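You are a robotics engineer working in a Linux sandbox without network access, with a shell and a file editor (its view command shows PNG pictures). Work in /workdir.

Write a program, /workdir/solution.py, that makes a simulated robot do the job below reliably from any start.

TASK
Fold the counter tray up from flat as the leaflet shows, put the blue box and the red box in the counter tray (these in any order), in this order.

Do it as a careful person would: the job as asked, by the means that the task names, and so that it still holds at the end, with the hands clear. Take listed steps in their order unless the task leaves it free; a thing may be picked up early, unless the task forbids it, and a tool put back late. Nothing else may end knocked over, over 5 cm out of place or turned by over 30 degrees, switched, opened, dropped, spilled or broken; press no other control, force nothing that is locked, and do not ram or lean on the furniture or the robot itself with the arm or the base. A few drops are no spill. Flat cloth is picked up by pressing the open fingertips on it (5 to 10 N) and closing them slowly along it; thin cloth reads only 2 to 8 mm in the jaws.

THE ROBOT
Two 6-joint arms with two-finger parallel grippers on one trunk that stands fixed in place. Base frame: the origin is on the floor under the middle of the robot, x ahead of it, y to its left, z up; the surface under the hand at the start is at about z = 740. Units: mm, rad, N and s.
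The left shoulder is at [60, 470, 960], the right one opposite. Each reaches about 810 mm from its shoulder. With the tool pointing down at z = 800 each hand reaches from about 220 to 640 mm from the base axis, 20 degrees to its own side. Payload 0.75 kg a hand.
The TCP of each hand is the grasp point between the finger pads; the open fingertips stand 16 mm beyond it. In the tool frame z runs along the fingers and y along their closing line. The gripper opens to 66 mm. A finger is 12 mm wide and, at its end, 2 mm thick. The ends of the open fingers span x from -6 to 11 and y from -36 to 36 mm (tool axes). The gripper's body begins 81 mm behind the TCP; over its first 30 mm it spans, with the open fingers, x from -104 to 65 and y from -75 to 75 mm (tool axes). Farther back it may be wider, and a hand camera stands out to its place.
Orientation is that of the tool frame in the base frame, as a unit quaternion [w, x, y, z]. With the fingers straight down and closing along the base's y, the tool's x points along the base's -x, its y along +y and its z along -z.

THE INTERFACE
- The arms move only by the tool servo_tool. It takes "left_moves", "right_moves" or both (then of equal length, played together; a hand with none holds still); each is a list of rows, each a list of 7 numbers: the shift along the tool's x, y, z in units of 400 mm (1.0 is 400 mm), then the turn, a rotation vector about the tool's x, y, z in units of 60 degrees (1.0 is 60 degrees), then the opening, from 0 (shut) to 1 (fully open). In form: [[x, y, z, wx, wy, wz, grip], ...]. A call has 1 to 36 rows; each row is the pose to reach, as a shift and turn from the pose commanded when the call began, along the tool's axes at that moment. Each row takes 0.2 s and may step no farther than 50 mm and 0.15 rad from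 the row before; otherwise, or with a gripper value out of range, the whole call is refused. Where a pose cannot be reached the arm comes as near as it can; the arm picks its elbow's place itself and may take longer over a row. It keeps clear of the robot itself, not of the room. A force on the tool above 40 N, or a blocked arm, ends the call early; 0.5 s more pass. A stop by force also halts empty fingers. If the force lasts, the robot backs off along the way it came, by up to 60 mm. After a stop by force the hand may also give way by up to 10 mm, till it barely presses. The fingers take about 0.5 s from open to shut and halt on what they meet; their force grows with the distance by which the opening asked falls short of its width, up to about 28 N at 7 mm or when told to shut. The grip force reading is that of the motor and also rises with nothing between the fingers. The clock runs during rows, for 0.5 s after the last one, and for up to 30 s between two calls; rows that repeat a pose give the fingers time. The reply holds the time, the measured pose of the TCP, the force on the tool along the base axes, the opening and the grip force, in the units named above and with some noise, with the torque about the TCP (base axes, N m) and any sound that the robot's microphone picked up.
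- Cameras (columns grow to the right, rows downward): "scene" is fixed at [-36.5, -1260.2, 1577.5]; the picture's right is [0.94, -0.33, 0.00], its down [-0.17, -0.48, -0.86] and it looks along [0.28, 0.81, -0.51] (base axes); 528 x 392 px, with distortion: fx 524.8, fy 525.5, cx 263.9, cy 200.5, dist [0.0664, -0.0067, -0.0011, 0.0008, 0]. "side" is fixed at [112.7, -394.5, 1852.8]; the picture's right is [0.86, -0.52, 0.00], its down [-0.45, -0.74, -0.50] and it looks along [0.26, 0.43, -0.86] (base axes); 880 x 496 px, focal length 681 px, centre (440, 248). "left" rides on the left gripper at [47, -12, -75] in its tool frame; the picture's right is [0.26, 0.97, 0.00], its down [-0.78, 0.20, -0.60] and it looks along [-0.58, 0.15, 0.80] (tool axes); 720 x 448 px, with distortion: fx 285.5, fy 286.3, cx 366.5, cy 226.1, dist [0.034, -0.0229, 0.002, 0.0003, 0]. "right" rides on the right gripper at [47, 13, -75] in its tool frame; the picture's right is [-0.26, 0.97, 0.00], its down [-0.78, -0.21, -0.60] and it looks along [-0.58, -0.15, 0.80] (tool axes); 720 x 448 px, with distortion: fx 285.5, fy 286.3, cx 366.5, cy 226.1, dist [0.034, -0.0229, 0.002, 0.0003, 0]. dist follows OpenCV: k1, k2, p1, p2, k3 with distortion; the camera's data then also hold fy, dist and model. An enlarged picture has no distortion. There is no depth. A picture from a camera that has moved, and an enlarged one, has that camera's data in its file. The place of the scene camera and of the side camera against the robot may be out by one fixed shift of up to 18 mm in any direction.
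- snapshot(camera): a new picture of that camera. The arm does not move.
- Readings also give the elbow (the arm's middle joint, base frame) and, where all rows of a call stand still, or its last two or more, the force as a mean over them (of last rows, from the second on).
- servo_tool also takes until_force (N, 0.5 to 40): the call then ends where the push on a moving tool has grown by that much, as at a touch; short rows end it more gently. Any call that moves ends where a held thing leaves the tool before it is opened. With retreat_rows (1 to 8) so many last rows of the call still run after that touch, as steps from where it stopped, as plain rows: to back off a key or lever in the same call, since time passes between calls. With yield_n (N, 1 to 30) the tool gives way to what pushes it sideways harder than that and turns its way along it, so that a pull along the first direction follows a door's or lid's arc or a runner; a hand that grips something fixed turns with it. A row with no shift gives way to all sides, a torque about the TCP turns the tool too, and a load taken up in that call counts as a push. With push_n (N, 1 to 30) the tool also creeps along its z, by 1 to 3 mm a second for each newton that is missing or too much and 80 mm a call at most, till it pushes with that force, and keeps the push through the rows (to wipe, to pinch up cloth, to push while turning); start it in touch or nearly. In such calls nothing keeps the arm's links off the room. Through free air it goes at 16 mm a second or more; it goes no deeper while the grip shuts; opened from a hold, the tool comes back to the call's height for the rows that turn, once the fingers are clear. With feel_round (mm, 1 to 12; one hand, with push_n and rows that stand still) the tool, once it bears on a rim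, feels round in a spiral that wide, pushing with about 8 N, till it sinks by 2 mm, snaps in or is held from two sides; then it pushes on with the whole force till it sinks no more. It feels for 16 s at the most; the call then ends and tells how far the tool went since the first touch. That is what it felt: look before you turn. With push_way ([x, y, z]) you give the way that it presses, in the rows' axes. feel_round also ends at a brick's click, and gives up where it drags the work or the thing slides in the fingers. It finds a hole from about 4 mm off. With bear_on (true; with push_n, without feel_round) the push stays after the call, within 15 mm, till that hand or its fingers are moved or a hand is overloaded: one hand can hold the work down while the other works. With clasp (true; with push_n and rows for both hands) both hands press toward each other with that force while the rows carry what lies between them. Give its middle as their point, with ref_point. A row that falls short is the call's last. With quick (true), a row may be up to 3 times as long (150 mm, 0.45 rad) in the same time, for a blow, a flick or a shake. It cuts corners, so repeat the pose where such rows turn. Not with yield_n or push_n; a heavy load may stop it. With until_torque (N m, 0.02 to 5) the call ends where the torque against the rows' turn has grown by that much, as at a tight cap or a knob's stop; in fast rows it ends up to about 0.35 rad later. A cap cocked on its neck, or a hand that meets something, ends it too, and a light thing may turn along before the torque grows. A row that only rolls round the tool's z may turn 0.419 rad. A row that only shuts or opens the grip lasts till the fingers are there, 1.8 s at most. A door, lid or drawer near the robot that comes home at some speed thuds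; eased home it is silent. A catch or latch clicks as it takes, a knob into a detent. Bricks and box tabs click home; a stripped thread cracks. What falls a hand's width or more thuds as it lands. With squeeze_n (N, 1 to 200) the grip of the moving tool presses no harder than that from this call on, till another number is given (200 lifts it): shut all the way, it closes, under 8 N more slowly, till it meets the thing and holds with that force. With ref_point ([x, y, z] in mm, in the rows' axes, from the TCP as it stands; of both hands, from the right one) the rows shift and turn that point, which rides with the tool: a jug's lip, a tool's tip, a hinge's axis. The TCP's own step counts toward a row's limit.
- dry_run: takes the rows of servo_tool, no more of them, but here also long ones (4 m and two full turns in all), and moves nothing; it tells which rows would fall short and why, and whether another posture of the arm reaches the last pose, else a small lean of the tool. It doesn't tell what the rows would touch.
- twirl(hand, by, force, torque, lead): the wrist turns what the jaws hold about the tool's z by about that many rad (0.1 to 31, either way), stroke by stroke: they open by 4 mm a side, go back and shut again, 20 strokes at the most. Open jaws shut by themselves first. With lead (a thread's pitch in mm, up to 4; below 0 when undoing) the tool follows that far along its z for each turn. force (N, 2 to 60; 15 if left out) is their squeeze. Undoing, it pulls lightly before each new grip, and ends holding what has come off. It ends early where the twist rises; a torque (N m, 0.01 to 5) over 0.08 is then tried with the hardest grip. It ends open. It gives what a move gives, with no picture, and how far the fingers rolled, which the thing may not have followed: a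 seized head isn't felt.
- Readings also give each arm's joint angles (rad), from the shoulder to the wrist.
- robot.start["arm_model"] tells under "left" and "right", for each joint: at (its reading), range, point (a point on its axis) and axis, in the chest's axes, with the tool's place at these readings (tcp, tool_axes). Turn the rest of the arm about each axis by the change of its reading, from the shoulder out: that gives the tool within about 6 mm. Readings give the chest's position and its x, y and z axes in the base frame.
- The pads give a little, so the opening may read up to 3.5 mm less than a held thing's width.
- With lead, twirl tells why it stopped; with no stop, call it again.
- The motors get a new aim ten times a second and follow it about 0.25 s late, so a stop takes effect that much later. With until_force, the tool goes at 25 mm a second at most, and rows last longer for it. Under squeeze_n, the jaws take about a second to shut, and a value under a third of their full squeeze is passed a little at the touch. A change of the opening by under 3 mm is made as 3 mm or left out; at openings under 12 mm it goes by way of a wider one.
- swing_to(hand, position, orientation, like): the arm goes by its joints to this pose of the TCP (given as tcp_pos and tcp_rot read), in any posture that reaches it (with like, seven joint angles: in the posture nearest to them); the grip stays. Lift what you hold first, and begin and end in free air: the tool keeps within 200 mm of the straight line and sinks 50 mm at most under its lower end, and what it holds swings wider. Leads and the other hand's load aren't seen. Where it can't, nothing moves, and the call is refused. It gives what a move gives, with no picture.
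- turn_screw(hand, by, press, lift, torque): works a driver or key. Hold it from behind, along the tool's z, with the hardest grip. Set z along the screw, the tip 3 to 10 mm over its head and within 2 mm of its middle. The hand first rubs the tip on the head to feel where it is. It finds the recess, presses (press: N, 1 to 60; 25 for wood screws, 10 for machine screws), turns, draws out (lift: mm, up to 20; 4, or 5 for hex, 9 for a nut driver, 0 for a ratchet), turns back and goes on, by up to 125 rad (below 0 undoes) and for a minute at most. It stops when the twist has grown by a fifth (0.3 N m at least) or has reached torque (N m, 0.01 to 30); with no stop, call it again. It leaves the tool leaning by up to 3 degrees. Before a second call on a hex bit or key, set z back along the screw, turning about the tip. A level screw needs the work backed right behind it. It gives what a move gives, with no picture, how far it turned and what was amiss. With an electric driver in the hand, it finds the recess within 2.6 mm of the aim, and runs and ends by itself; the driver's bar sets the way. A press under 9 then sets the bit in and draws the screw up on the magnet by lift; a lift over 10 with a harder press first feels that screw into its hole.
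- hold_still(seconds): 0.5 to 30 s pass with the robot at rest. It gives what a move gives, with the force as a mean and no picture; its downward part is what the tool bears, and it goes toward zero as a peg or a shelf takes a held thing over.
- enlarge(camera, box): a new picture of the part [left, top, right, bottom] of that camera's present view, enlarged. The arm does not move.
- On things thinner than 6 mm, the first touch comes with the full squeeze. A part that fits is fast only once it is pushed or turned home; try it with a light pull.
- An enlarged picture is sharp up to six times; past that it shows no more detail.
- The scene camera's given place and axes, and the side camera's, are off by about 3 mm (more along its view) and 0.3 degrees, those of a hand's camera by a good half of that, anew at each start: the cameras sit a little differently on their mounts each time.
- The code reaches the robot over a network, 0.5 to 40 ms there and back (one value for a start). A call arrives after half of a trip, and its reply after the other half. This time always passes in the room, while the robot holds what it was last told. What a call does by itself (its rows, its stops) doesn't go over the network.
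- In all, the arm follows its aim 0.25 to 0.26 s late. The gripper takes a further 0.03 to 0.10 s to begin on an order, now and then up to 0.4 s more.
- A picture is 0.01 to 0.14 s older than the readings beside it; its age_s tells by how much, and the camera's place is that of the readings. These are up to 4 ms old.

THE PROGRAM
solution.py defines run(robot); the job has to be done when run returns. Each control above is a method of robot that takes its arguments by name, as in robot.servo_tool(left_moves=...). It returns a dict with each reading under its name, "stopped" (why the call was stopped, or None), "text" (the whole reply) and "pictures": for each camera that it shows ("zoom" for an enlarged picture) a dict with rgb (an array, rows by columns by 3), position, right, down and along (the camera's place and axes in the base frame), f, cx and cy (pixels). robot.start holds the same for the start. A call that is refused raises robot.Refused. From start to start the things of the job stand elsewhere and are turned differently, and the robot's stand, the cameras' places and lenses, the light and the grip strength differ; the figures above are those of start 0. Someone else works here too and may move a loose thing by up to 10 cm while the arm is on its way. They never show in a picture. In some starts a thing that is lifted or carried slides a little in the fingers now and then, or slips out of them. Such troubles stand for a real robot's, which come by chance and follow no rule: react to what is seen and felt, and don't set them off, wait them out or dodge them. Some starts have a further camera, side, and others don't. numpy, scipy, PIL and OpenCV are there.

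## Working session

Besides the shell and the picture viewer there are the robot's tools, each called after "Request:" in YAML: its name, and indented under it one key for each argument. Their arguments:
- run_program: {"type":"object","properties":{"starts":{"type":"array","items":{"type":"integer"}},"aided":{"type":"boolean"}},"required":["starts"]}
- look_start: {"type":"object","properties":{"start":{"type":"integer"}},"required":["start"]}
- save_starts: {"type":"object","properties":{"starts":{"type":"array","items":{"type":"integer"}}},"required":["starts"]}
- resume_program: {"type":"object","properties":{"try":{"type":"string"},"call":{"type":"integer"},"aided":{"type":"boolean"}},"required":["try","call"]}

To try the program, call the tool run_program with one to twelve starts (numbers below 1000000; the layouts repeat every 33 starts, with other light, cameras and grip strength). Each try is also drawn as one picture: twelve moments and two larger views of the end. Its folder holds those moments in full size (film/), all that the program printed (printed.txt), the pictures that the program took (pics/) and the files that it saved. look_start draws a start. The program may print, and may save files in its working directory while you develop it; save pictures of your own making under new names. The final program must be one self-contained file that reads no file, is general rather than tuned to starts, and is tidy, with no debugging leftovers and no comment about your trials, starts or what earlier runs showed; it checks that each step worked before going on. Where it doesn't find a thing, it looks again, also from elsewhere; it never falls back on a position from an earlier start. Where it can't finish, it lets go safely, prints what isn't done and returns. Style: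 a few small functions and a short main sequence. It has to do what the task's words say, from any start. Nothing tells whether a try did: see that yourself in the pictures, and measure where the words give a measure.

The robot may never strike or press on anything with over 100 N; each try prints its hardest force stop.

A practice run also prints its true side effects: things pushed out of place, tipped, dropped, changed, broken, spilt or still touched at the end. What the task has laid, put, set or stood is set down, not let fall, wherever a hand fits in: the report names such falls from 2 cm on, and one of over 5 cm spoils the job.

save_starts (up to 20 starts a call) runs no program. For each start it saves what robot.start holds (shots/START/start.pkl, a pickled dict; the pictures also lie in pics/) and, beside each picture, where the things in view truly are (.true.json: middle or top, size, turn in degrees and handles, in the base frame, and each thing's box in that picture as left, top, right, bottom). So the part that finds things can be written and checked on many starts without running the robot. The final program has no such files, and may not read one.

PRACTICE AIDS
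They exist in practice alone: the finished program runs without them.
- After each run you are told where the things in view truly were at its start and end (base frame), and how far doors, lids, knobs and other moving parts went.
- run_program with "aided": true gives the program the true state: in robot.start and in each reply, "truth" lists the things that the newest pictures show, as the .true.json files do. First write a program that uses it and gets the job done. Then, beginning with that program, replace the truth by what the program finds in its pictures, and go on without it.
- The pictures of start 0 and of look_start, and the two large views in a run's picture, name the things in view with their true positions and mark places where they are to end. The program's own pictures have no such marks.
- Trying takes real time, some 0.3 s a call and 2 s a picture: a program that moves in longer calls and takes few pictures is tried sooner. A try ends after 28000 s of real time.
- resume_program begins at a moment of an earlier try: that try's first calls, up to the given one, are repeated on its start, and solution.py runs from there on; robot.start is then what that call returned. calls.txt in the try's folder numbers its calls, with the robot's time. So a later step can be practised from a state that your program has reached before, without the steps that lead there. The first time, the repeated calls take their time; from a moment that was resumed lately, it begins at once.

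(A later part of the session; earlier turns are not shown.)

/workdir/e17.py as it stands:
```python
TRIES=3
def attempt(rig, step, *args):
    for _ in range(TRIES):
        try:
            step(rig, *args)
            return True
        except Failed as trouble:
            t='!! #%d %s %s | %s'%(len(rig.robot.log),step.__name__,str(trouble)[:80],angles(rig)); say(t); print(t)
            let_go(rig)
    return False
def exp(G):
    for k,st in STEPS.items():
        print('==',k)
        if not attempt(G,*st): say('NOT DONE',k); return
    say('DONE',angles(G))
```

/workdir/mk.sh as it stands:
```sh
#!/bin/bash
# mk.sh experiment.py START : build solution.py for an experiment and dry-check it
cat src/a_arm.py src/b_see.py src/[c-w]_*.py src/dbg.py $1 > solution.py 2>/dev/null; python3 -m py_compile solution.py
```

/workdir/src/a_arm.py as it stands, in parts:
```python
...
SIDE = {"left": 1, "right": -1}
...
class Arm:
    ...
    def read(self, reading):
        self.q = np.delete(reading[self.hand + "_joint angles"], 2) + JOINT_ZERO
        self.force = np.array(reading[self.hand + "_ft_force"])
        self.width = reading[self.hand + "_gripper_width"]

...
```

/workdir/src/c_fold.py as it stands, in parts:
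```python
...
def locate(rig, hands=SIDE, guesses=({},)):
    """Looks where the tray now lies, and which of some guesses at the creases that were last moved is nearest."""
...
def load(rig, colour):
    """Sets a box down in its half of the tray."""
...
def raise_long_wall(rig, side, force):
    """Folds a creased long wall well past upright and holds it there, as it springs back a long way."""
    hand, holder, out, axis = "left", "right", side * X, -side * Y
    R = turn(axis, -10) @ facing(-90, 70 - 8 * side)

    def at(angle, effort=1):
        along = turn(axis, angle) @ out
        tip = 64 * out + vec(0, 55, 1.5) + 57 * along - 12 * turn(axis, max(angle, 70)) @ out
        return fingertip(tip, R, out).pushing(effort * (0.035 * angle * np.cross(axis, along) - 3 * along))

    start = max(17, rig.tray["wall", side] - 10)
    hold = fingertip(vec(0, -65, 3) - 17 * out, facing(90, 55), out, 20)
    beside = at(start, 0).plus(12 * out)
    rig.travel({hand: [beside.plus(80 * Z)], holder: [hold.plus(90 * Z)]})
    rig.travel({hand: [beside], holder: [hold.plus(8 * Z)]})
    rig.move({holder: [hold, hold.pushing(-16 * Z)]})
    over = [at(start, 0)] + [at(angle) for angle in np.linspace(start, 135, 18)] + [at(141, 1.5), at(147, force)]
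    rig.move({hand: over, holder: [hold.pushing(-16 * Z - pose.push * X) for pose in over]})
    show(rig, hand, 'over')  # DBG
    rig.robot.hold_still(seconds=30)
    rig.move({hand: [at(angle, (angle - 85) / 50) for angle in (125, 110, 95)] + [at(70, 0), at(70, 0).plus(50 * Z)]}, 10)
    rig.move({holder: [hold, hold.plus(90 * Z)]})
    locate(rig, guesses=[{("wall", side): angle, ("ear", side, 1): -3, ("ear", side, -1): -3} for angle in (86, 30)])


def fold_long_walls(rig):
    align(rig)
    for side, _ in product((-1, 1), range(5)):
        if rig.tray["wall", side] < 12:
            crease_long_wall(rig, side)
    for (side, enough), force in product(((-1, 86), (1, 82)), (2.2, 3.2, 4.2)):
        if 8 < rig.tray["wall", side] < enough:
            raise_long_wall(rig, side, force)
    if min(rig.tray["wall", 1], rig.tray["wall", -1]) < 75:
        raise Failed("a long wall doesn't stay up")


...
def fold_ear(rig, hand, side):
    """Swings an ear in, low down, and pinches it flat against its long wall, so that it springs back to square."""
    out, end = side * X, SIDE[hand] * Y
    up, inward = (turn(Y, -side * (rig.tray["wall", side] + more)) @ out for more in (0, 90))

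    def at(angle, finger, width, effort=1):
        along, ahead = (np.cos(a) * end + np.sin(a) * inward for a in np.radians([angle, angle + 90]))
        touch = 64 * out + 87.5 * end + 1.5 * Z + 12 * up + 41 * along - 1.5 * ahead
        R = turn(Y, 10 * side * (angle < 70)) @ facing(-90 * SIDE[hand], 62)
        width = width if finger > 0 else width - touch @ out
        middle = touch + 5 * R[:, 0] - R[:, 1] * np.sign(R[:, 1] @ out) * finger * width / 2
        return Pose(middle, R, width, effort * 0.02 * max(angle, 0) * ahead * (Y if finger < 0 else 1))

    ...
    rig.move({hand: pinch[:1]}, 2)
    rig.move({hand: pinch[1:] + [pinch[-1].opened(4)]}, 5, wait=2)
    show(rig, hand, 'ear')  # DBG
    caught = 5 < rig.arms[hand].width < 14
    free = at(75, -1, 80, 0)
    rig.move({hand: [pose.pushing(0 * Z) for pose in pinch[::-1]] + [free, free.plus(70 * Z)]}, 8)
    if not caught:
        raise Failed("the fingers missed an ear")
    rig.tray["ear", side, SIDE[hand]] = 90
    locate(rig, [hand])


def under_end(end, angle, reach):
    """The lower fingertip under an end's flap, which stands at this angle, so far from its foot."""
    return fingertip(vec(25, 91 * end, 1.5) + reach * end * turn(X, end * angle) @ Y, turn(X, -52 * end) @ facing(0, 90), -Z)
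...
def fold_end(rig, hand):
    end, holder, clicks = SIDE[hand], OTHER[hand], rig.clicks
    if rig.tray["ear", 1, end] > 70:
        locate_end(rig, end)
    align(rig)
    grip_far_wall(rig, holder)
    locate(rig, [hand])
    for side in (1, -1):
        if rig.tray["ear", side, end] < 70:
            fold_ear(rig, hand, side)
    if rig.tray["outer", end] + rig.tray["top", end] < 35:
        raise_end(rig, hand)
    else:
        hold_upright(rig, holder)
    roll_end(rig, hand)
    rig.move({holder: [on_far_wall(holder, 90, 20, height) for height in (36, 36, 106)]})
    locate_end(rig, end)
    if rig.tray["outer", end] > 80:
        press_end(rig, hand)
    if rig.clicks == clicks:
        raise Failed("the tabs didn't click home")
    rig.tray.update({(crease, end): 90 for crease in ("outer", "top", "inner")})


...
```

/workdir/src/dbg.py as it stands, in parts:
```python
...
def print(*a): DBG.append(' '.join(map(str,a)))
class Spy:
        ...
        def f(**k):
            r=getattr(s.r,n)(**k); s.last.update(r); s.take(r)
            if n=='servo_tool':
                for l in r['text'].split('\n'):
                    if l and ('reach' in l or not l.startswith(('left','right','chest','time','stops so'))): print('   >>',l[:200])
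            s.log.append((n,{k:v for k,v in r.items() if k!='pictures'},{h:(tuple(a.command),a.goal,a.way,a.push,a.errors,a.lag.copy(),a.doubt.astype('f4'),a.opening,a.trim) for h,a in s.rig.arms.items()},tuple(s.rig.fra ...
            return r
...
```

Request:
run_program:
  starts: [2,4,5,6,7,8]
  aided: true

```text
start 2: the program ran to its end; ended at 589 s after 284 calls; force stops 0; side effects: none; picture: runs/052_start2/film.png
truly, at the start (base frame, mm): counter tray middle [469.0, 240.0, 741.0], turned -71.0 degrees; blue box middle [346.0, 512.0, 761.0], turned 79.0 degrees; counter tray inside top [473.0, 241.0, 743.0], turned -71.0 degrees; red box middle [437.0, -149.0, 761.0], turned 74.0 degrees; counter tray right front ear middle [420.0, 101.0, 741.0], turned to 0.0 degrees (shut 90.0, open 0.0); counter tray left inner wall middle [410.0, 414.0, 741.0], turned to 0.0 degrees (shut 90.0, open 0.0); counter tray left wall top middle [420.0, 384.0, 741.0], turned to 0.0 degrees (shut 90.0, open 0.0); counter tray front wall middle [381.0, 210.0, 741.0], turned to 0.0 degrees (shut 90.0, open 0.0); counter tray left outer wall middle [431.0, 354.0, 741.0], turned to 0.0 degrees (shut 90.0, open 0.0); counter tray left front ear middle [345.0, 320.0, 741.0], turned to 0.0 degrees (shut 90.0, open 0.0); counter tray right inner wall middle [528.0, 66.0, 741.0], turned to 0.0 degrees (shut 90.0, open 0.0); counter tray right wall top middle [518.0, 96.0, 741.0], turned to 0.0 degrees (shut 90.0, open 0.0); counter tray right outer wall middle [508.0, 126.0, 741.0], turned to 0.0 degrees (shut 90.0, open 0.0); counter tray left back ear middle [519.0, 379.0, 741.0], turned to 0.0 degrees (shut 90.0, open 0.0); counter tray back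 wall middle [558.0, 270.0, 741.0], turned to 0.0 degrees (shut 90.0, open 0.0); counter tray right back ear middle [593.0, 160.0, 741.0], turned to 0.0 degrees (shut 90.0, open 0.0)
truly, at the end (base frame, mm): counter tray middle [410.0, 6.0, 741.0], turned -89.0 degrees; blue box middle [413.0, 42.0, 764.0], turned -180.0 degrees; counter tray inside top [414.0, 6.0, 743.0], turned -89.0 degrees; red box middle [410.0, -30.0, 764.0], turned 1.0 degrees; counter tray left wall top middle [409.0, 94.0, 799.0], turned to 91.7 degrees (shut 90.0, open 0.0); counter tray right wall top middle [411.0, -82.0, 799.0], turned to 93.3 degrees (shut 90.0, open 0.0); counter tray left outer wall middle [409.0, 97.0, 771.0], turned to 89.5 degrees (shut 90.0, open 0.0); counter tray right outer wall middle [411.0, -85.0, 771.0], turned to 89.5 degrees (shut 90.0, open 0.0); counter tray left inner wall middle [409.0, 90.0, 771.0], turned to 87.6 degrees (shut 90.0, open 0.0); counter tray right inner wall middle [411.0, -78.0, 770.0], turned to 86.0 degrees (shut 90.0, open 0.0); counter tray left back ear middle [444.0, 94.0, 769.0], turned to 89.6 degrees (shut 90.0, open 0.0); counter tray right front ear middle [376.0, -82.0, 769.0], turned to 89.6 degrees (shut 90.0, open 0.0); counter tray left front ear middle [373.0, 93.0, 769.0], turned to 89.6 degrees (shut 90.0, open 0.0); counter tray right back ear middle [446.0, -81.0, 769.0], turned to 89.6 degrees (shut 90.0, open 0.0); counter tray back wall middle [474.0, 7.0, 771.0], turned to 90.7 degrees (shut 90.0, open 0.0); counter tray front wall middle [346.0, 5.0, 771.0], turned to 89.4 degrees (shut 90.0, open 0.0)
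truly, parts that move: counter tray right front ear turns from 90 (shut) to 0 (open) degrees: 0 at the start, -24.8 to 172 on the way, 89.6 at the end; counter tray left inner wall turns from 90 (shut) to 0 (open) degrees: 0 at the start, -0.1 to 102.7 on the way, 87.6 at the end; counter tray left wall top turns from 90 (shut) to 0 (open) degrees: 0 at the start, -0.2 to 99.2 on the way, 91.7 at the end; counter tray front wall turns from 90 (shut) to 0 (open) degrees: 0 at the start, 0 to 145.1 on the way, 89.4 at the end; counter tray left outer wall turns from 90 (shut) to 0 (open) degrees: 0 at the start, 0 to 90.5 on the way, 89.5 at the end; counter tray left front ear turns from 90 (shut) to 0 (open) degrees: 0 at the start, -24.8 to 172 on the way, 89.6 at the end; counter tray right inner wall turns from 90 (shut) to 0 (open) degrees: 0 at the start, 0 to 100 on the way, 86 at the end; counter tray right wall top turns from 90 (shut) to 0 (open) degrees: 0 at the start, 0 to 99.3 on the way, 93.3 at the end
DONE N89 F91 L[90,90|90,92,88] R[90,90|90,93,86] @1,-2,1 1 t0

start 4: the program ran to its end; ended at 590 s after 294 calls; force stops 0; side effects: none; picture: runs/052_start4/film.png
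truly, at the start (base frame, mm): counter tray middle [444.0, 81.0, 741.0], turned -128.0 degrees; blue box middle [380.0, 409.0, 761.0], turned 35.0 degrees; counter tray inside top [447.0, 79.0, 743.0], turned -128.0 degrees; red box middle [491.0, -256.0, 761.0], turned 62.0 degrees; counter tray left front ear middle [442.0, 229.0, 741.0], turned to 0.0 degrees (shut 90.0, open 0.0); counter tray front wall middle [370.0, 138.0, 741.0], turned to 0.0 degrees (shut 90.0, open 0.0); counter tray right inner wall middle [332.0, -65.0, 741.0], turned to 0.0 degrees (shut 90.0, open 0.0); counter tray right wall top middle [351.0, -39.0, 741.0], turned to 0.0 degrees (shut 90.0, open 0.0); counter tray right outer wall middle [371.0, -14.0, 741.0], turned to 0.0 degrees (shut 90.0, open 0.0); counter tray left outer wall middle [517.0, 177.0, 741.0], turned to 0.0 degrees (shut 90.0, open 0.0); counter tray right back ear middle [446.0, -66.0, 741.0], turned to 0.0 degrees (shut 90.0, open 0.0); counter tray left wall top middle [537.0, 202.0, 741.0], turned to 0.0 degrees (shut 90.0, open 0.0); counter tray left inner wall middle [556.0, 228.0, 741.0], turned to 0.0 degrees (shut 90.0, open 0.0); counter tray right front ear middle [301.0, 45.0, 741.0], turned to 0.0 degrees (shut 90.0, open 0.0); counter tray back wall middle [518.0, 25.0, 741.0], turned to 0.0 degrees (shut 90.0, open 0.0); counter tray left back ear middle [588.0, 118.0, 741.0], turned to 0.0 degrees (shut 90.0, open 0.0)
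truly, at the end (base frame, mm): counter tray middle [401.0, 14.0, 741.0], turned -92.0 degrees; blue box middle [403.0, 49.0, 764.0], turned -2.0 degrees; counter tray inside top [405.0, 14.0, 743.0], turned -92.0 degrees; red box middle [399.0, -24.0, 764.0], turned -2.0 degrees; counter tray left wall top middle [403.0, 101.0, 799.0], turned to 91.8 degrees (shut 90.0, open 0.0); counter tray right wall top middle [398.0, -74.0, 799.0], turned to 91.0 degrees (shut 90.0, open 0.0); counter tray left outer wall middle [403.0, 105.0, 771.0], turned to 89.5 degrees (shut 90.0, open 0.0); counter tray right outer wall middle [398.0, -77.0, 771.0], turned to 89.5 degrees (shut 90.0, open 0.0); counter tray left inner wall middle [403.0, 98.0, 771.0], turned to 87.5 degrees (shut 90.0, open 0.0); counter tray right inner wall middle [398.0, -70.0, 771.0], turned to 88.3 degrees (shut 90.0, open 0.0); counter tray left front ear middle [367.0, 102.0, 769.0], turned to 89.6 degrees (shut 90.0, open 0.0); counter tray right back ear middle [433.0, -75.0, 769.0], turned to 89.6 degrees (shut 90.0, open 0.0); counter tray left back ear middle [438.0, 100.0, 769.0], turned to 89.6 degrees (shut 90.0, open 0.0); counter tray right front ear middle [363.0, -73.0, 769.0], turned to 89.6 degrees (shut 90.0, open 0.0); counter tray front wall middle [336.0, 16.0, 771.0], turned to 89.6 degrees (shut 90.0, open 0.0); counter tray back wall middle [464.0, 12.0, 771.0], turned to 90.7 degrees (shut 90.0, open 0.0)
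truly, parts that move: counter tray left front ear turns from 90 (shut) to 0 (open) degrees: 0 at the start, -45.6 to 172 on the way, 89.6 at the end; counter tray front wall turns from 90 (shut) to 0 (open) degrees: 0 at the start, 0 to 151 on the way, 89.6 at the end; counter tray right inner wall turns from 90 (shut) to 0 (open) degrees: 0 at the start, 0 to 109.2 on the way, 88.3 at the end; counter tray right wall top turns from 90 (shut) to 0 (open) degrees: 0 at the start, 0 to 99 on the way, 91 at the end; counter tray right outer wall turns from 90 (shut) to 0 (open) degrees: 0 at the start, 0 to 90.4 on the way, 89.5 at the end; counter tray left outer wall turns from 90 (shut) to 0 (open) degrees: 0 at the start, 0 to 90.4 on the way, 89.5 at the end; counter tray right back ear turns from 90 (shut) to 0 (open) degrees: 0 at the start, -7.3 to 172 on the way, 89.6 at the end; counter tray left wall top turns from 90 (shut) to 0 (open) degrees: 0 at the start, 0 to 98.6 on the way, 91.8 at the end
DONE N90 F91 L[90,90|90,92,88] R[90,90|90,91,88] @-4,-5,1 -2 t0

start 5: the program ran to its end; ended at 586 s after 286 calls; force stops 0; side effects: none; picture: runs/052_start5/film.png
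truly, at the start (base frame, mm): counter tray middle [362.0, 149.0, 741.0], turned -90.0 degrees; blue box middle [452.0, 384.0, 761.0], turned -43.0 degrees; counter tray inside top [366.0, 149.0, 743.0], turned -90.0 degrees; red box middle [370.0, -232.0, 761.0], turned 8.0 degrees; counter tray right front ear middle [271.0, 32.0, 741.0], turned to 0.0 degrees (shut 90.0, open 0.0); counter tray right wall top middle [363.0, -4.0, 741.0], turned to 0.0 degrees (shut 90.0, open 0.0); counter tray right outer wall middle [362.0, 29.0, 741.0], turned to 0.0 degrees (shut 90.0, open 0.0); counter tray right inner wall middle [363.0, -35.0, 741.0], turned to 0.0 degrees (shut 90.0, open 0.0); counter tray left inner wall middle [361.0, 333.0, 741.0], turned to 0.0 degrees (shut 90.0, open 0.0); counter tray left wall top middle [361.0, 301.0, 741.0], turned to 0.0 degrees (shut 90.0, open 0.0); counter tray left outer wall middle [361.0, 269.0, 741.0], turned to 0.0 degrees (shut 90.0, open 0.0); counter tray left front ear middle [270.0, 264.0, 741.0], turned to 0.0 degrees (shut 90.0, open 0.0); counter tray front wall middle [269.0, 148.0, 741.0], turned to 0.0 degrees (shut 90.0, open 0.0); counter tray left back ear middle [453.0, 265.0, 741.0], turned to 0.0 degrees (shut 90.0, open 0.0); counter tray right back ear middle [454.0, 33.0, 741.0], turned to 0.0 degrees (shut 90.0, open 0.0); counter tray back wall middle [455.0, 149.0, 741.0], turned to 0.0 degrees (shut 90.0, open 0.0)
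truly, at the end (base frame, mm): counter tray middle [386.0, 15.0, 741.0], turned -91.0 degrees; blue box middle [386.0, 51.0, 764.0], turned -2.0 degrees; counter tray inside top [390.0, 15.0, 743.0], turned -91.0 degrees; red box middle [385.0, -21.0, 764.0], turned -2.0 degrees; counter tray left wall top middle [388.0, 103.0, 799.0], turned to 91.3 degrees (shut 90.0, open 0.0); counter tray right wall top middle [384.0, -73.0, 799.0], turned to 91.2 degrees (shut 90.0, open 0.0); counter tray right outer wall middle [384.0, -76.0, 771.0], turned to 89.5 degrees (shut 90.0, open 0.0); counter tray left outer wall middle [389.0, 106.0, 771.0], turned to 89.5 degrees (shut 90.0, open 0.0); counter tray left inner wall middle [388.0, 99.0, 771.0], turned to 88.0 degrees (shut 90.0, open 0.0); counter tray right inner wall middle [384.0, -69.0, 771.0], turned to 88.1 degrees (shut 90.0, open 0.0); counter tray left front ear middle [353.0, 104.0, 769.0], turned to 89.6 degrees (shut 90.0, open 0.0); counter tray right back ear middle [419.0, -73.0, 769.0], turned to 89.6 degrees (shut 90.0, open 0.0); counter tray right front ear middle [349.0, -72.0, 769.0], turned to 89.6 degrees (shut 90.0, open 0.0); counter tray left back ear middle [424.0, 102.0, 769.0], turned to 89.6 degrees (shut 90.0, open 0.0); counter tray front wall middle [322.0, 17.0, 771.0], turned to 89.9 degrees (shut 90.0, open 0.0); counter tray back wall middle [450.0, 13.0, 771.0], turned to 90.7 degrees (shut 90.0, open 0.0)
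truly, parts that move: counter tray right front ear turns from 90 (shut) to 0 (open) degrees: 0 at the start, -29.2 to 172 on the way, 89.6 at the end; counter tray right wall top turns from 90 (shut) to 0 (open) degrees: 0 at the start, 0 to 99.6 on the way, 91.2 at the end; counter tray right outer wall turns from 90 (shut) to 0 (open) degrees: 0 at the start, 0 to 90.5 on the way, 89.5 at the end; counter tray right inner wall turns from 90 (shut) to 0 (open) degrees: 0 at the start, 0 to 109.2 on the way, 88.1 at the end; counter tray left inner wall turns from 90 (shut) to 0 (open) degrees: 0 at the start, 0 to 109.4 on the way, 88 at the end; counter tray left wall top turns from 90 (shut) to 0 (open) degrees: 0 at the start, 0 to 99.1 on the way, 91.3 at the end; counter tray left outer wall turns from 90 (shut) to 0 (open) degrees: 0 at the start, 0 to 90.5 on the way, 89.5 at the end; counter tray left front ear turns from 90 (shut) to 0 (open) degrees: 0 at the start, -29.2 to 172 on the way, 89.6 at the end
DONE N90 F91 L[90,90|90,91,88] R[90,90|90,91,88] @-6,-1,1 -1 t0

start 6: the program ran to its end; ended at 579 s after 275 calls; force stops 0; side effects: none; picture: runs/052_start6/film.png
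truly, at the start (base frame, mm): counter tray middle [449.0, 15.0, 741.0], turned -72.0 degrees; blue box middle [433.0, 398.0, 761.0], turned -167.0 degrees; counter tray inside top [452.0, 16.0, 743.0], turned -72.0 degrees; red box middle [557.0, -317.0, 761.0], turned -23.0 degrees; counter tray left inner wall middle [393.0, 191.0, 741.0], turned to 0.0 degrees (shut 90.0, open 0.0); counter tray right front ear middle [396.0, -123.0, 741.0], turned to 0.0 degrees (shut 90.0, open 0.0); counter tray left wall top middle [402.0, 160.0, 741.0], turned to 0.0 degrees (shut 90.0, open 0.0); counter tray left outer wall middle [412.0, 130.0, 741.0], turned to 0.0 degrees (shut 90.0, open 0.0); counter tray front wall middle [360.0, -13.0, 741.0], turned to 0.0 degrees (shut 90.0, open 0.0); counter tray left front ear middle [326.0, 98.0, 741.0], turned to 0.0 degrees (shut 90.0, open 0.0); counter tray left back ear middle [501.0, 154.0, 741.0], turned to 0.0 degrees (shut 90.0, open 0.0); counter tray right outer wall middle [485.0, -99.0, 741.0], turned to 0.0 degrees (shut 90.0, open 0.0); counter tray right wall top middle [495.0, -130.0, 741.0], turned to 0.0 degrees (shut 90.0, open 0.0); counter tray right inner wall middle [504.0, -160.0, 741.0], turned to 0.0 degrees (shut 90.0, open 0.0); counter tray right back ear middle [571.0, -68.0, 741.0], turned to 0.0 degrees (shut 90.0, open 0.0); counter tray back wall middle [537.0, 43.0, 741.0], turned to 0.0 degrees (shut 90.0, open 0.0)
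truly, at the end (base frame, mm): counter tray middle [407.0, 14.0, 741.0], turned -90.0 degrees; blue box middle [407.0, 51.0, 764.0], turned -180.0 degrees; counter tray inside top [411.0, 14.0, 743.0], turned -90.0 degrees; red box middle [406.0, -22.0, 764.0], turned 0.0 degrees; counter tray left wall top middle [407.0, 102.0, 799.0], turned to 90.6 degrees (shut 90.0, open 0.0); counter tray right wall top middle [407.0, -73.0, 799.0], turned to 92.1 degrees (shut 90.0, open 0.0); counter tray left outer wall middle [407.0, 105.0, 771.0], turned to 89.5 degrees (shut 90.0, open 0.0); counter tray right outer wall middle [407.0, -77.0, 771.0], turned to 89.5 degrees (shut 90.0, open 0.0); counter tray left inner wall middle [407.0, 98.0, 771.0], turned to 88.7 degrees (shut 90.0, open 0.0); counter tray right inner wall middle [407.0, -70.0, 771.0], turned to 87.2 degrees (shut 90.0, open 0.0); counter tray left back ear middle [442.0, 102.0, 769.0], turned to 89.6 degrees (shut 90.0, open 0.0); counter tray left front ear middle [372.0, 102.0, 769.0], turned to 89.6 degrees (shut 90.0, open 0.0); counter tray right front ear middle [371.0, -73.0, 769.0], turned to 89.6 degrees (shut 90.0, open 0.0); counter tray right back ear middle [442.0, -73.0, 769.0], turned to 89.6 degrees (shut 90.0, open 0.0); counter tray back wall middle [471.0, 14.0, 771.0], turned to 90.7 degrees (shut 90.0, open 0.0); counter tray front wall middle [343.0, 14.0, 771.0], turned to 90.2 degrees (shut 90.0, open 0.0)
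truly, parts that move: counter tray left inner wall turns from 90 (shut) to 0 (open) degrees: 0 at the start, 0 to 109.6 on the way, 88.7 at the end; counter tray right front ear turns from 90 (shut) to 0 (open) degrees: 0 at the start, -22.3 to 172 on the way, 89.6 at the end; counter tray left wall top turns from 90 (shut) to 0 (open) degrees: 0 at the start, 0 to 99.4 on the way, 90.6 at the end; counter tray left outer wall turns from 90 (shut) to 0 (open) degrees: 0 at the start, 0 to 90.4 on the way, 89.5 at the end; counter tray front wall turns from 90 (shut) to 0 (open) degrees: 0 at the start, 0 to 144.2 on the way, 90.2 at the end; counter tray left front ear turns from 90 (shut) to 0 (open) degrees: 0 at the start, -22.3 to 172 on the way, 89.6 at the end; counter tray left back ear turns from 90 (shut) to 0 (open) degrees: 0 at the start, -12.3 to 172 on the way, 89.6 at the end; counter tray right outer wall turns from 90 (shut) to 0 (open) degrees: 0 at the start, 0 to 90.4 on the way, 89.5 at the end
DONE N90 F91 L[90,90|90,91,89] R[90,90|90,92,87] @4,-4,1 0 t0

start 7: the program ran to its end; ended at 479 s after 199 calls; force stops 0; side effects: none; picture: runs/052_start7/film.png
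truly, at the start (base frame, mm): counter tray middle [396.0, 39.0, 741.0], turned -49.0 degrees; blue box middle [349.0, 474.0, 761.0], turned 72.0 degrees; counter tray inside top [399.0, 41.0, 743.0], turned -49.0 degrees; red box middle [315.0, -180.0, 761.0], turned 179.0 degrees; counter tray front wall middle [325.0, -22.0, 741.0], turned to 0.0 degrees (shut 90.0, open 0.0); counter tray left back ear middle [390.0, 186.0, 741.0], turned to 0.0 degrees (shut 90.0, open 0.0); counter tray left front ear middle [251.0, 67.0, 741.0], turned to 0.0 degrees (shut 90.0, open 0.0); counter tray left inner wall middle [276.0, 178.0, 741.0], turned to 0.0 degrees (shut 90.0, open 0.0); counter tray left wall top middle [297.0, 154.0, 741.0], turned to 0.0 degrees (shut 90.0, open 0.0); counter tray left outer wall middle [318.0, 130.0, 741.0], turned to 0.0 degrees (shut 90.0, open 0.0); counter tray right front ear middle [402.0, -109.0, 741.0], turned to 0.0 degrees (shut 90.0, open 0.0); counter tray back wall middle [466.0, 99.0, 741.0], turned to 0.0 degrees (shut 90.0, open 0.0); counter tray right outer wall middle [474.0, -53.0, 741.0], turned to 0.0 degrees (shut 90.0, open 0.0); counter tray right wall top middle [495.0, -77.0, 741.0], turned to 0.0 degrees (shut 90.0, open 0.0); counter tray right inner wall middle [516.0, -101.0, 741.0], turned to 0.0 degrees (shut 90.0, open 0.0); counter tray right back ear middle [541.0, 10.0, 741.0], turned to 0.0 degrees (shut 90.0, open 0.0)
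truly, at the end (base frame, mm): counter tray middle [380.0, 1.0, 742.0], turned -85.0 degrees; blue box middle [349.0, 474.0, 761.0], turned 72.0 degrees; counter tray inside top [384.0, 1.0, 743.0], turned -85.0 degrees; red box middle [540.0, -251.0, 761.0], turned -155.0 degrees; counter tray back wall middle [446.0, 7.0, 771.0], turned to 85.0 degrees (shut 90.0, open 0.0); counter tray left front ear middle [285.0, 103.0, 767.0], turned to -38.8 degrees (shut 90.0, open 0.0); counter tray right back ear middle [463.0, -107.0, 769.0], turned to -13.3 degrees (shut 90.0, open 0.0); counter tray left back ear middle [410.0, 91.0, 772.0], turned to 91.4 degrees (shut 90.0, open 0.0); counter tray left outer wall middle [370.0, 121.0, 742.0], turned to 0.7 degrees (shut 90.0, open 0.0); counter tray left wall top middle [367.0, 153.0, 742.0], turned to 0.0 degrees (shut 90.0, open 0.0); counter tray left inner wall middle [364.0, 185.0, 743.0], turned to -0.0 degrees (shut 90.0, open 0.0); counter tray front wall middle [312.0, -5.0, 770.0], turned to 82.0 degrees (shut 90.0, open 0.0); counter tray right outer wall middle [391.0, -118.0, 742.0], turned to 0.7 degrees (shut 90.0, open 0.0); counter tray right wall top middle [393.0, -151.0, 742.0], turned to 0.0 degrees (shut 90.0, open 0.0); counter tray right front ear middle [304.0, -116.0, 767.0], turned to -39.0 degrees (shut 90.0, open 0.0); counter tray right inner wall middle [396.0, -182.0, 743.0], turned to -0.0 degrees (shut 90.0, open 0.0)
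truly, parts that move: counter tray front wall turns from 90 (shut) to 0 (open) degrees: 0 at the start, 0 to 161.1 on the way, 82 at the end; counter tray left back ear turns from 90 (shut) to 0 (open) degrees: 0 at the start, -27.9 to 172 on the way, 91.4 at the end; counter tray left front ear turns from 90 (shut) to 0 (open) degrees: 0 at the start, -78.9 to 0 on the way, -38.8 at the end; counter tray left inner wall turns from 90 (shut) to 0 (open) degrees: 0 at the start, 0 to 0 on the way, -0 at the end; counter tray left wall top turns from 90 (shut) to 0 (open) degrees: 0 at the start, 0 to 0.1 on the way, 0 at the end; counter tray left outer wall turns from 90 (shut) to 0 (open) degrees: 0 at the start, 0 to 0.7 on the way, 0.7 at the end; counter tray right front ear turns from 90 (shut) to 0 (open) degrees: 0 at the start, -78.9 to 0 on the way, -39 at the end; counter tray back wall turns from 90 (shut) to 0 (open) degrees: 0 at the start, 0 to 146.8 on the way, 85 at the end
!! #151 fold_end the fingers missed an ear | N82 F87 L[-42,85|1,0,0] R[-41,-13|1,0,0] @-13,-6,2 7 t0
!! #170 fold_end the fingers missed an ear | N82 F86 L[-37,91|1,0,0] R[-36,-13|1,0,0] @-14,-9,2 10 t0
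!! #197 fold_end the fingers missed an ear | N82 F85 L[-39,91|1,0,0] R[-39,-13|1,0,0] @-12,-9,2 5 t0
NOT DONE fold the left end

start 8: the program ran to its end; ended at 594 s after 277 calls; force stops 0; side effects: none; picture: runs/052_start8/film.png
truly, at the start (base frame, mm): counter tray middle [462.0, 147.0, 741.0], turned 83.0 degrees; blue box middle [542.0, 441.0, 761.0], turned 130.0 degrees; counter tray inside top [458.0, 147.0, 743.0], turned 83.0 degrees; red box middle [352.0, -191.0, 761.0], turned -32.0 degrees; counter tray left back ear middle [356.0, 43.0, 741.0], turned to 0.0 degrees (shut 90.0, open 0.0); counter tray right back ear middle [386.0, 273.0, 741.0], turned to 0.0 degrees (shut 90.0, open 0.0); counter tray left inner wall middle [439.0, -36.0, 741.0], turned to 0.0 degrees (shut 90.0, open 0.0); counter tray left wall top middle [443.0, -5.0, 741.0], turned to 0.0 degrees (shut 90.0, open 0.0); counter tray left outer wall middle [447.0, 28.0, 741.0], turned to 0.0 degrees (shut 90.0, open 0.0); counter tray back wall middle [370.0, 158.0, 741.0], turned to 0.0 degrees (shut 90.0, open 0.0); counter tray right outer wall middle [477.0, 266.0, 741.0], turned to 0.0 degrees (shut 90.0, open 0.0); counter tray right wall top middle [481.0, 298.0, 741.0], turned to 0.0 degrees (shut 90.0, open 0.0); counter tray right inner wall middle [485.0, 329.0, 741.0], turned to 0.0 degrees (shut 90.0, open 0.0); counter tray right front ear middle [568.0, 250.0, 741.0], turned to 0.0 degrees (shut 90.0, open 0.0); counter tray left front ear middle [538.0, 20.0, 741.0], turned to 0.0 degrees (shut 90.0, open 0.0); counter tray front wall middle [554.0, 135.0, 741.0], turned to 0.0 degrees (shut 90.0, open 0.0)
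truly, at the end (base frame, mm): counter tray middle [383.0, 10.0, 741.0], turned 88.0 degrees; blue box middle [385.0, 46.0, 764.0], turned 179.0 degrees; counter tray inside top [379.0, 10.0, 743.0], turned 88.0 degrees; red box middle [382.0, -28.0, 764.0], turned -2.0 degrees; counter tray right wall top middle [385.0, 98.0, 799.0], turned to 91.7 degrees (shut 90.0, open 0.0); counter tray left wall top middle [380.0, -78.0, 799.0], turned to 91.0 degrees (shut 90.0, open 0.0); counter tray right outer wall middle [386.0, 101.0, 771.0], turned to 89.5 degrees (shut 90.0, open 0.0); counter tray left outer wall middle [380.0, -81.0, 771.0], turned to 89.5 degrees (shut 90.0, open 0.0); counter tray right inner wall middle [385.0, 94.0, 771.0], turned to 87.6 degrees (shut 90.0, open 0.0); counter tray left inner wall middle [380.0, -74.0, 771.0], turned to 88.3 degrees (shut 90.0, open 0.0); counter tray right back ear middle [350.0, 99.0, 769.0], turned to 89.6 degrees (shut 90.0, open 0.0); counter tray left front ear middle [416.0, -79.0, 769.0], turned to 89.6 degrees (shut 90.0, open 0.0); counter tray right front ear middle [421.0, 96.0, 769.0], turned to 89.6 degrees (shut 90.0, open 0.0); counter tray left back ear middle [345.0, -77.0, 769.0], turned to 89.6 degrees (shut 90.0, open 0.0); counter tray back wall middle [319.0, 12.0, 771.0], turned to 89.4 degrees (shut 90.0, open 0.0); counter tray front wall middle [447.0, 8.0, 771.0], turned to 90.6 degrees (shut 90.0, open 0.0)
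truly, parts that move: counter tray left back ear turns from 90 (shut) to 0 (open) degrees: 0 at the start, -27.9 to 172 on the way, 89.6 at the end; counter tray right back ear turns from 90 (shut) to 0 (open) degrees: 0 at the start, -27.9 to 172 on the way, 89.6 at the end; counter tray left inner wall turns from 90 (shut) to 0 (open) degrees: 0 at the start, 0 to 108.9 on the way, 88.3 at the end; counter tray left wall top turns from 90 (shut) to 0 (open) degrees: 0 at the start, 0 to 99.3 on the way, 91 at the end; counter tray left outer wall turns from 90 (shut) to 0 (open) degrees: 0 at the start, 0 to 90.4 on the way, 89.5 at the end; counter tray back wall turns from 90 (shut) to 0 (open) degrees: 0 at the start, 0 to 146.6 on the way, 89.4 at the end; counter tray right outer wall turns from 90 (shut) to 0 (open) degrees: 0 at the start, 0 to 90.4 on the way, 89.5 at the end; counter tray right wall top turns from 90 (shut) to 0 (open) degrees: 0 at the start, 0 to 98.4 on the way, 91.7 at the end
DONE N89 F91 L[90,90|90,92,88] R[90,90|90,91,88] @-7,-3,1 -2 t0
```

```bash
cd /workdir; sed -n '/== fold up/,$p' runs/052_start7/dbg.txt | grep -v ^crease | head -28 | cut -c1-150; cat > lg4.py <<'E'
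import pickle,glob,sys,numpy as np
# long walls: true angle (estimate) at each call
for run in sys.argv[1:]:
  for d in sorted(glob.glob('runs/%s*'%run)):
    l=pickle.load(open(d+'/log.pkl','rb')); o=''
    def ang(i):
        T={t['name'].replace('counter tray ',''):t for t in l[i][1].get('truth',[])}
        N,F=('front','back') if T['counter tray']['yaw']<0 else ('back','front')
        return T.get(N+' wall',{}).get('now',-1),T.get(F+' wall',{}).get('now',-1),T.get('left '+N+' ear',{}).get('now',-1)
    for i,e in enumerate(l):
        if e[0]=='hold_still':
            k=int(ang(i)[1]>120)
            o+=' %s %.0f>%.0f>%.1f(est %.1f, ear %d)'%('NF'[k],ang(i-1)[k],ang(i)[k],ang(i+5)[k],l[i+6][4]['wall',2*k-1],ang(i+5)[2])
    print(d[5:],o)
E
python3 lg4.py 049 05
```

```text
== fold up the long walls
#60 m0.005  6.7 5.5 0.2
#70 m0.004  5.7 5.8 0.5 wa-+3
#79 m0.004  5.9 6.2 0.8 wa-+5
#89 m0.005  6.2 5.4 0.2 wa++2 wa-+3
over l -30,55,27 / 35,54,38 w66.0 err -3,0,1 F -12,13,23 N144 F18 L[-16,0|0,0,0] R[-16,0|0,0,0] @-5,-4,1 2 t0
#99 m0.028  6.1 5.6 0.8 wa--22 ea-++69 ea--+68
over l -28,59,18 / 37,59,28 w65.0 err -2,4,-9 F -4,4,17 N159 F18 L[-70,0|0,0,0] R[-70,0|0,0,0] @-5,-4,1 3 t0
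#109 m0.027  6.4 5.6 0.0 wa++2 wa--21 ea-++77 ea--+71
over l -29,59,16 / 35,59,27 w65.0 err -4,4,-10 F -5,2,21 N160 F18 L[-74,0|0,0,0] R[-74,0|0,0,0] @-7,-5,1 3 t0
#119 m0.011  6.8 6.2 0.9 wa++2 ea-++58
over l -33,59,36 / 32,58,26 w65.8 err 6,3,0 F 8,-5,15 N91 F140 L[-45,-10|0,0,0] R[-45,-10|0,0,0] @-9,-4,1 4 t0
#129 m0.013  6.0 5.9 0.4 ea-++61
== fold the left end
#132 m0.013  5.9 5.9 0.2 ea-++63
#137 m0.016  7.0 6.4 0.3 wa--2 ea-++62
ear l 59,59,9 / 65,59,9 w6.8 err -1,3,0 F -13,13,8 N91 F88 L[-45,172|0,0,0] R[-45,-13|0,0,0] @-7,-6,2 4 t0
#145 m0.016  7.8 5.7 0.2 wa++2 wa--3 ea-++63
ear l -62,55,10 / -59,55,10 w3.2 err 3,0,1 F 3,0,5 N78 F88 L[-44,92|0,0,0] R[-45,-13|0,0,0] @-12,-10,3 8 t1
!! #151 fold_end the fingers missed an ear | N82 F87 L[-42,85|1,0,0] R[-41,-13|1,0,0] @-13,-6,2 7 t0
#156 m0.014  6.5 6.0 0.2 to++15 in+-8 ea-++61
#159 m0.013  6.5 6.1 0.2 ea+++5 to++15 in+-8 ea-++65
#164 m0.020  6.7 6.4 0.2 ea+++5 to++15 in+-9 ea-++66
ear l -63,55,9 / -59,55,9 w3.6 err 3,-1,0 F 0,3,4 N76 F88 L[-41,91|1,0,0] R[-41,-13|1,0,0] @-12,-11,3 11 t2
!! #170 fold_end the fingers missed an ear | N82 F86 L[-37,91|1,0,0] R[-36,-13|1,0,0] @-14,-9,2 10 t0
#175 m0.013  6.9 5.8 0.7 to++10 in+-12 ea-++61
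#178 m0.012  6.5 5.8 0.8 to++10 in+-12 ea-++62
#186 m0.014  6.1 6.5 0.2 to++12 in+-13 ea-++65
049_start15  N 140>147>87.7(est 88.4, ear -13) F 137>140>83.5(est 84.5, ear -13)
050_start0  N 141>150>89.4(est 90.2, ear -20) F 137>141>83.8(est 84.7, ear -20)
050_start17  N 140>147>87.5(est 88.2, ear -13) F 139>144>85.9(est 86.6, ear -13)
050_start22  N 139>146>87.3(est 87.8, ear -12) F 138>144>86.0(est 86.8, ear -12)
050_start3  N 141>151>90.0(est 90.4, ear -23) F 137>141>83.8(est 85.2, ear -23)
051_start0  N 141>148>88.4(est 88.8, ear -16) F 137>142>84.5(est 85.6, ear -16)
051_start1  N 140>147>87.8(est 88.6, ear -13) F 138>147>87.6(est 88.6, ear -13)
051_start18  N 140>147>87.6(est 88.1, ear -13) F 138>142>84.6(est 84.9, ear -13)
051_start3  N 140>147>87.6(est 87.8, ear -13) F 137>140>83.5(est 84.7, ear -13)
052_start2  N 138>145>86.5(est 87.0, ear -10) F 138>143>84.9(est 86.2, ear -10)
052_start4  N 142>151>90.0(est 90.3, ear -23) F 136>138>82.3(est 83.2, ear -23)
052_start5  N 140>147>87.8(est 88.3, ear -13) F 138>147>87.5(est 88.6, ear -13)
052_start6  N 138>144>85.9(est 86.9, ear -9) F 137>141>83.8(est 85.0, ear -9)
052_start7  N 144>158>94.6(est 72.7, ear -39) N 159>160>96.0(est 74.7, ear -44) N 160>161>96.5(est 97.0, ear -45) F 140>147>87.6(est 88.8, ear -45)
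052_start8  N 140>147>87.4(est 87.9, ear -12) F 138>141>84.3(est 85.3, ear -12)
```

```bash
cd /workdir && cat > lg5.py <<'E'
import pickle,glob,sys,numpy as np
np.set_printoptions(suppress=True,precision=1)
for run in sys.argv[1:]:
  for d in sorted(glob.glob('runs/%s*'%run)):
    l=pickle.load(open(d+'/log.pkl','rb')); o=''
    def st(i):
        T={t['name'].replace('counter tray ',''):t for t in l[i][1].get('truth',[])}
        N,F=('front','back') if T['counter tray']['yaw']<0 else ('back','front')
        return T[N+' wall']['now'],np.array(T['counter tray']['centre']),np.array(l[i][1]['left_tcp_pos']),np.array(l[i][1]['right_tcp_pos']),T['counter tray']['yaw']
    i=[i for i,e in enumerate(l) if e[0]=='hold_still'][0]
    z,a,b=st(i-2),st(i-1),st(i)
    print(d[5:],'%.0f>%.0f'%(a[0],b[0]),'tray',(a[1]-z[1])[:2],a[4]-z[4],(b[1]-a[1])[:2],b[4]-a[4],'left',b[2]-a[2],'right',a[3]-z[3],b[3]-a[3])
E
python3 lg5.py 049 05; sed -n '/def raise_long_wall/,/^def on_far/p' src/c_fold.py | head -3
```

```text
049_start15 140>147 tray [5. 1.] -2.0 [1. 0.] 0.0 left [ 3.2 -0.2 -3. ] right [ 1.8  0.5 -0.4] [0.6 0.2 0.2]
050_start0 141>150 tray [4. 1.] -2.0 [1. 0.] 0.0 left [ 3.2  0.1 -4.2] right [ 1.6  0.3 -0.3] [0.4 0.3 0.1]
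050_start17 140>147 tray [4. 1.] -3.0 [1. 0.] 0.0 left [ 2.7  0.4 -3.1] right [ 1.4  0.2 -0.4] [0.3 0.2 0. ]
050_start22 139>146 tray [5. 2.] -3.0 [1. 0.] 0.0 left [ 2.9  0.4 -3. ] right [ 1.8  0.  -0.4] [0.5 0.  0. ]
050_start3 141>151 tray [4. 2.] -2.0 [1. 0.] 0.0 left [ 3.4  0.3 -4.5] right [ 1.6  0.6 -0.2] [0.6 0.2 0. ]
051_start0 141>148 tray [4. 0.] -2.0 [0. 1.] 0.0 left [ 3.   0.5 -3.7] right [ 1.9  0.2 -0.3] [0.5 0.3 0. ]
051_start1 140>147 tray [4. 1.] -2.0 [0. 0.] 0.0 left [ 3.   0.  -3.9] right [ 1.9  0.3 -0.2] [0.5 0.2 0. ]
051_start18 140>147 tray [4. 1.] -2.0 [0. 0.] 0.0 left [ 2.4  0.4 -3.1] right [ 1.8  0.5 -0.1] [0.5 0.3 0.1]
051_start3 140>147 tray [6. 2.] -3.0 [1. 0.] 0.0 left [ 2.8  0.  -3.1] right [ 1.6  1.1 -0.2] [ 0.6  0.  -0.1]
052_start2 138>145 tray [6. 1.] -3.0 [0. 0.] 0.0 left [ 2.5  0.  -2.9] right [ 2.4  0.3 -0.1] [0.3 0.2 0. ]
052_start4 142>151 tray [3. 0.] -2.0 [0. 0.] 0.0 left [ 3.7 -0.1 -4.8] right [1.1 0.  0.1] [0.4 0.2 0. ]
052_start5 140>147 tray [5. 2.] -2.0 [0. 0.] 0.0 left [ 3.1  0.2 -3.5] right [1.9 0.5 0. ] [ 0.3  0.1 -0.1]
052_start6 138>144 tray [6. 2.] -3.0 [0. 0.] 0.0 left [ 2.6  0.3 -2.6] right [2.2 1.1 0. ] [0.5 0.3 0. ]
052_start7 144>158 tray [2. 1.] -2.0 [1. 0.] 1.0 left [ 5.2  0.9 -8.5] right [1.  0.6 0. ] [0.4 0.5 0. ]
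052_start8 140>147 tray [6. 1.] -3.0 [0. 0.] 0.0 left [ 2.6  0.  -3.2] right [ 2.   0.  -0.2] [0.3 0.1 0. ]
def raise_long_wall(rig, side, force):
    """Folds a creased long wall well past upright and holds it there, as it springs back a long way."""
    hand, holder, out, axis = "left", "right", side * X, -side * Y
```

```bash
cd /workdir && for d in runs/05[12]*; do echo $d $(grep -m1 ^crease $d/dbg.txt | cut -d' ' -f3-10) "|" $(grep -m1 ^over $d/dbg.txt | cut -d' ' -f3,7-11) "|" $(grep ^slid $d/dbg.txt | tail -2| cut -d' ' -f3); done; grep ^cal runs/052_start7/dbg.txt; python3 - <<'E'
import pickle,numpy as np
np.set_printoptions(suppress=True,precision=3,linewidth=150)
for s in (7,8,5):
    l=pickle.load(open(f'/workdir/runs/052_start{s}/log.pkl','rb'))
    i=[i for i,e in enumerate(l) if e[0]=='hold_still'][0]
    print(s,l[i][2]['left'][4].ravel()); print(' cmd-read',l[i-1][2]['left'][0][0]-l[i-1][1]['left_tcp_pos'],l[i][2]['left'][0][0]-l[i][1]['left_tcp_pos'],l[i-1][1]['left_ft_force'],l[i][1]['left_ft_force'], l[i][2]['left'][5][1]*1000)
E
```

```text
runs/051_start0 -121,71,9 / -60,71,4 w61.2 err 2,0,1 F -9,7,21 | -32,55,25 err -5,0,-1 F -13,11,19 N141 | -18,101,2 5,-99,2
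runs/051_start1 -122,71,10 / -62,70,4 w60.8 err 2,0,1 F -9,8,21 | -31,56,26 err -5,1,0 F -8,9,19 N140 | 55,-11,4 -106,-137,4
runs/051_start18 -122,71,9 / -60,70,3 w61.9 err 1,0,0 F -7,5,19 | -32,55,24 err -6,0,-2 F -10,7,19 N140 | -34,84,2 14,-114,3
runs/051_start3 -123,70,10 / -60,69,3 w63.6 err 0,0,0 F -8,6,21 | -33,56,23 err -6,1,-4 F -12,9,18 N140 | -34,79,2 -9,-119,5
runs/052_start2 -122,72,9 / -61,72,3 w60.8 err 1,1,0 F -10,10,20 | -31,55,25 err -5,0,-1 F -7,5,17 N138 | -8,27,0 -104,-156,2
runs/052_start4 -122,72,9 / -60,72,3 w61.4 err 1,0,0 F -11,8,21 | -31,55,25 err -4,0,-1 F -12,10,20 N142 | -38,82,2 12,-113,2
runs/052_start5 -123,71,10 / -62,71,3 w61.7 err 0,0,1 F -10,7,22 | -31,56,25 err -5,1,-2 F -8,7,19 N140 | -3,90,1 1,-113,1
runs/052_start6 -122,72,8 / -62,72,3 w60.3 err 2,1,0 F -6,4,19 | -33,56,22 err -7,1,-4 F -8,5,17 N138 | 8,103,0 -26,-99,3
runs/052_start7 -122,70,10 / -58,69,4 w64.0 err 1,0,1 F -11,9,23 | -30,55,27 err -3,0,1 F -12,13,23 N144 | 5,102,2 -22,-97,2
runs/052_start8 -121,72,10 / -60,71,4 w61.6 err 2,0,1 F -10,6,21 | -31,55,24 err -4,0,-2 F -12,9,19 N140 | -31,81,3 -4,-121,2
cal lrlrlr [0.2 0.3 0.7 0.4 0.3 0.4]
cal lrlrlrlrlrlr [0.7 0.7 0.1 0.4 0.5 0.7 0.3 0.4 0.8 0.6 0.7 0.9]
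7 [ 0.016  0.001  0.001 -0.086 -0.023  0.008 -3.292 -1.9   -0.751  0.002 -0.     0.     0.427 -0.534  0.469 -0.     0.001  0.001]
 cmd-read [  1.373   6.445 -17.101] [-3.827  5.545 -8.601] [-13.3, 11.7, 22.6] [-1.5, 0.6, 10.8] [  7.468 -26.173   6.087  14.748]
8 [ 0.02   0.002 -0.003 -0.081 -0.033 -0.036 -1.407 -3.698 -1.021  0.002  0.001  0.    -1.524  1.029  2.106 -0.     0.     0.001]
 cmd-read [  1.684   5.584 -15.348] [ -0.916   5.584 -12.148] [-12.3, 9.5, 19.0] [-3.9, 2.7, 14.4] [  8.716 -25.933   6.342  14.572]
5 [ 0.001  0.001 -0.002 -0.01  -0.015  0.031  0.085 -1.885 -1.405 -0.001  0.002  0.    -0.323  0.64   2.726  0.001  0.002  0.001]
 cmd-read [  2.855   5.738 -15.911] [ -0.245   5.538 -12.411] [-8.4, 7.1, 19.4] [-4.5, 2.5, 15.5] [  8.73  -25.852   7.74   12.591]
```

```bash
cd /workdir && python3 - <<'E'
s=open('src/c_fold.py').read()
def rep(a,b):
    global s
    assert s.count(a)==1,a
    s=s.replace(a,b)
rep('def raise_long_wall(rig, side, force):','def raise_long_wall(rig, side, overfold):')
rep("np.linspace(start, 135, 18)] + [at(141, 1.5), at(147, force)]","np.linspace(start, overfold - 12, 18)] + [at(overfold - 6, 1.5), at(overfold, 2.2)]")
rep('''("ear", side, 1): -3, ("ear", side, -1): -3} for angle in (86, 30)])''','''("ear", side, 1): ear, ("ear", side, -1): ear}
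                         for angle, ear in ((85, -8), (92, -35), (30, -1))])''')
rep('''    for (side, enough), force in product(((-1, 86), (1, 82)), (2.2, 3.2, 4.2)):
        if 8 < rig.tray["wall", side] < enough:
            raise_long_wall(rig, side, force)
''','''    for side, enough, overfold in ((-1, 86.5, 141), (1, 82, 147)):
        for _ in range(4):
            if 8 < rig.tray["wall", side] < enough:
                raise_long_wall(rig, side, overfold)
                overfold += min(1.7 * (89 - rig.tray["wall", side]), 10) * (rig.tray["wall", side] > 70)
''')
rep('''    out, end = side * X, SIDE[hand] * Y
''','''    locate(rig, [hand], [{("ear", side, SIDE[hand]): angle} for angle in (-30, -5, 30)])
    out, end = side * X, SIDE[hand] * Y
''')
rep('''    rig.tray["ear", side, SIDE[hand]] = 90
    locate(rig, [hand])
''','''    rig.tray["ear", side, SIDE[hand]] = 90
''')
rep('''    locate(rig, [hand])
    for side in (1, -1):
        if rig.tray["ear", side, end] < 70:
            fold_ear(rig, hand, side)
''','''    for side in (1, -1):
        if rig.tray["ear", side, end] < 70:
            fold_ear(rig, hand, side)
    locate(rig, [hand])
''')
open('src/c_fold.py','w').write(s)
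E
./mk.sh e17.py
cat > lg6.py <<'E'
import pickle,glob,sys,numpy as np
for run in sys.argv[1:]:
  for d in sorted(glob.glob('runs/%s*'%run)):
    l=pickle.load(open(d+'/log.pkl','rb')); last={}; o=''
    for i,e in enumerate(l):
        r=e[1]
        if 'left_tcp_pos' in r: R=r
        for t in r.get('truth',[]):
            n=t['name']
            if n in('blue box','red box','counter tray'):
                c=np.array(t['centre']); h=min(('left','right'),key=lambda h:np.linalg.norm(R[h+'_tcp_pos']-c)); rel=c-R[h+'_tcp_pos']
                if n in last:
                    c0,rel0,y0=last[n]
                    if np.linalg.norm(c-c0)>12 and np.linalg.norm(rel)>40 and (n!='counter tray' or R[h+'_tcp_pos'][2]>770): o+=' #%d %s %s turn %d;'%(i+1,n,np.int32(c-c0),t['yaw']-y0)
                    if n!='counter tray' and np.linalg.norm(rel)<40 and np.linalg.norm(rel0)<15 and abs(np.linalg.norm(rel)-np.linalg.norm(rel0))>3: o+=' #%d slide %s %s t%d;'%(i+1,n,np.int32(rel-rel0),t['tilt'])
                last[n]=c,rel,t['yaw']
    if o: print(d[5:],o)
E
python3 lg6.py 049 05 | sed 's/#[0-9]* counter tray \[[ -]*[0-9] [ -]*[0-9] [ -]*[12][0-9]\] turn -\?[0-9];//g'
```

```text
049_start15      #243 blue box [ 2 57  0] turn -1;
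050_start0  #13 blue box [-22  42   0] turn 0; #15 blue box [-16  31   0] turn -1; #181 counter tray [-10  11  40] turn 0; #182 counter tray [24  0 57] turn 0;
050_start17     
050_start22     
050_start3  #168 counter tray [-9 10 39] turn 0; #169 counter tray [25  3 52] turn 0; #170 counter tray [ 77 102  14] turn 22; #173 counter tray [ -19    3 -105] turn 8; #190 counter tray [ -82 -112   -1] turn -28;
051_start0     
051_start1     
051_start18    #215 counter tray [ 0  1 30] turn 1; #217 counter tray [  0  -1 -31] turn 0;
051_start3     
052_start2  #118 counter tray [-13  -7   0] turn -1;    
052_start4      #240 blue box [-18 -59   0] turn 1;
052_start5  #29 red box [51 27  0] turn -1;    
052_start6     
052_start8     
```

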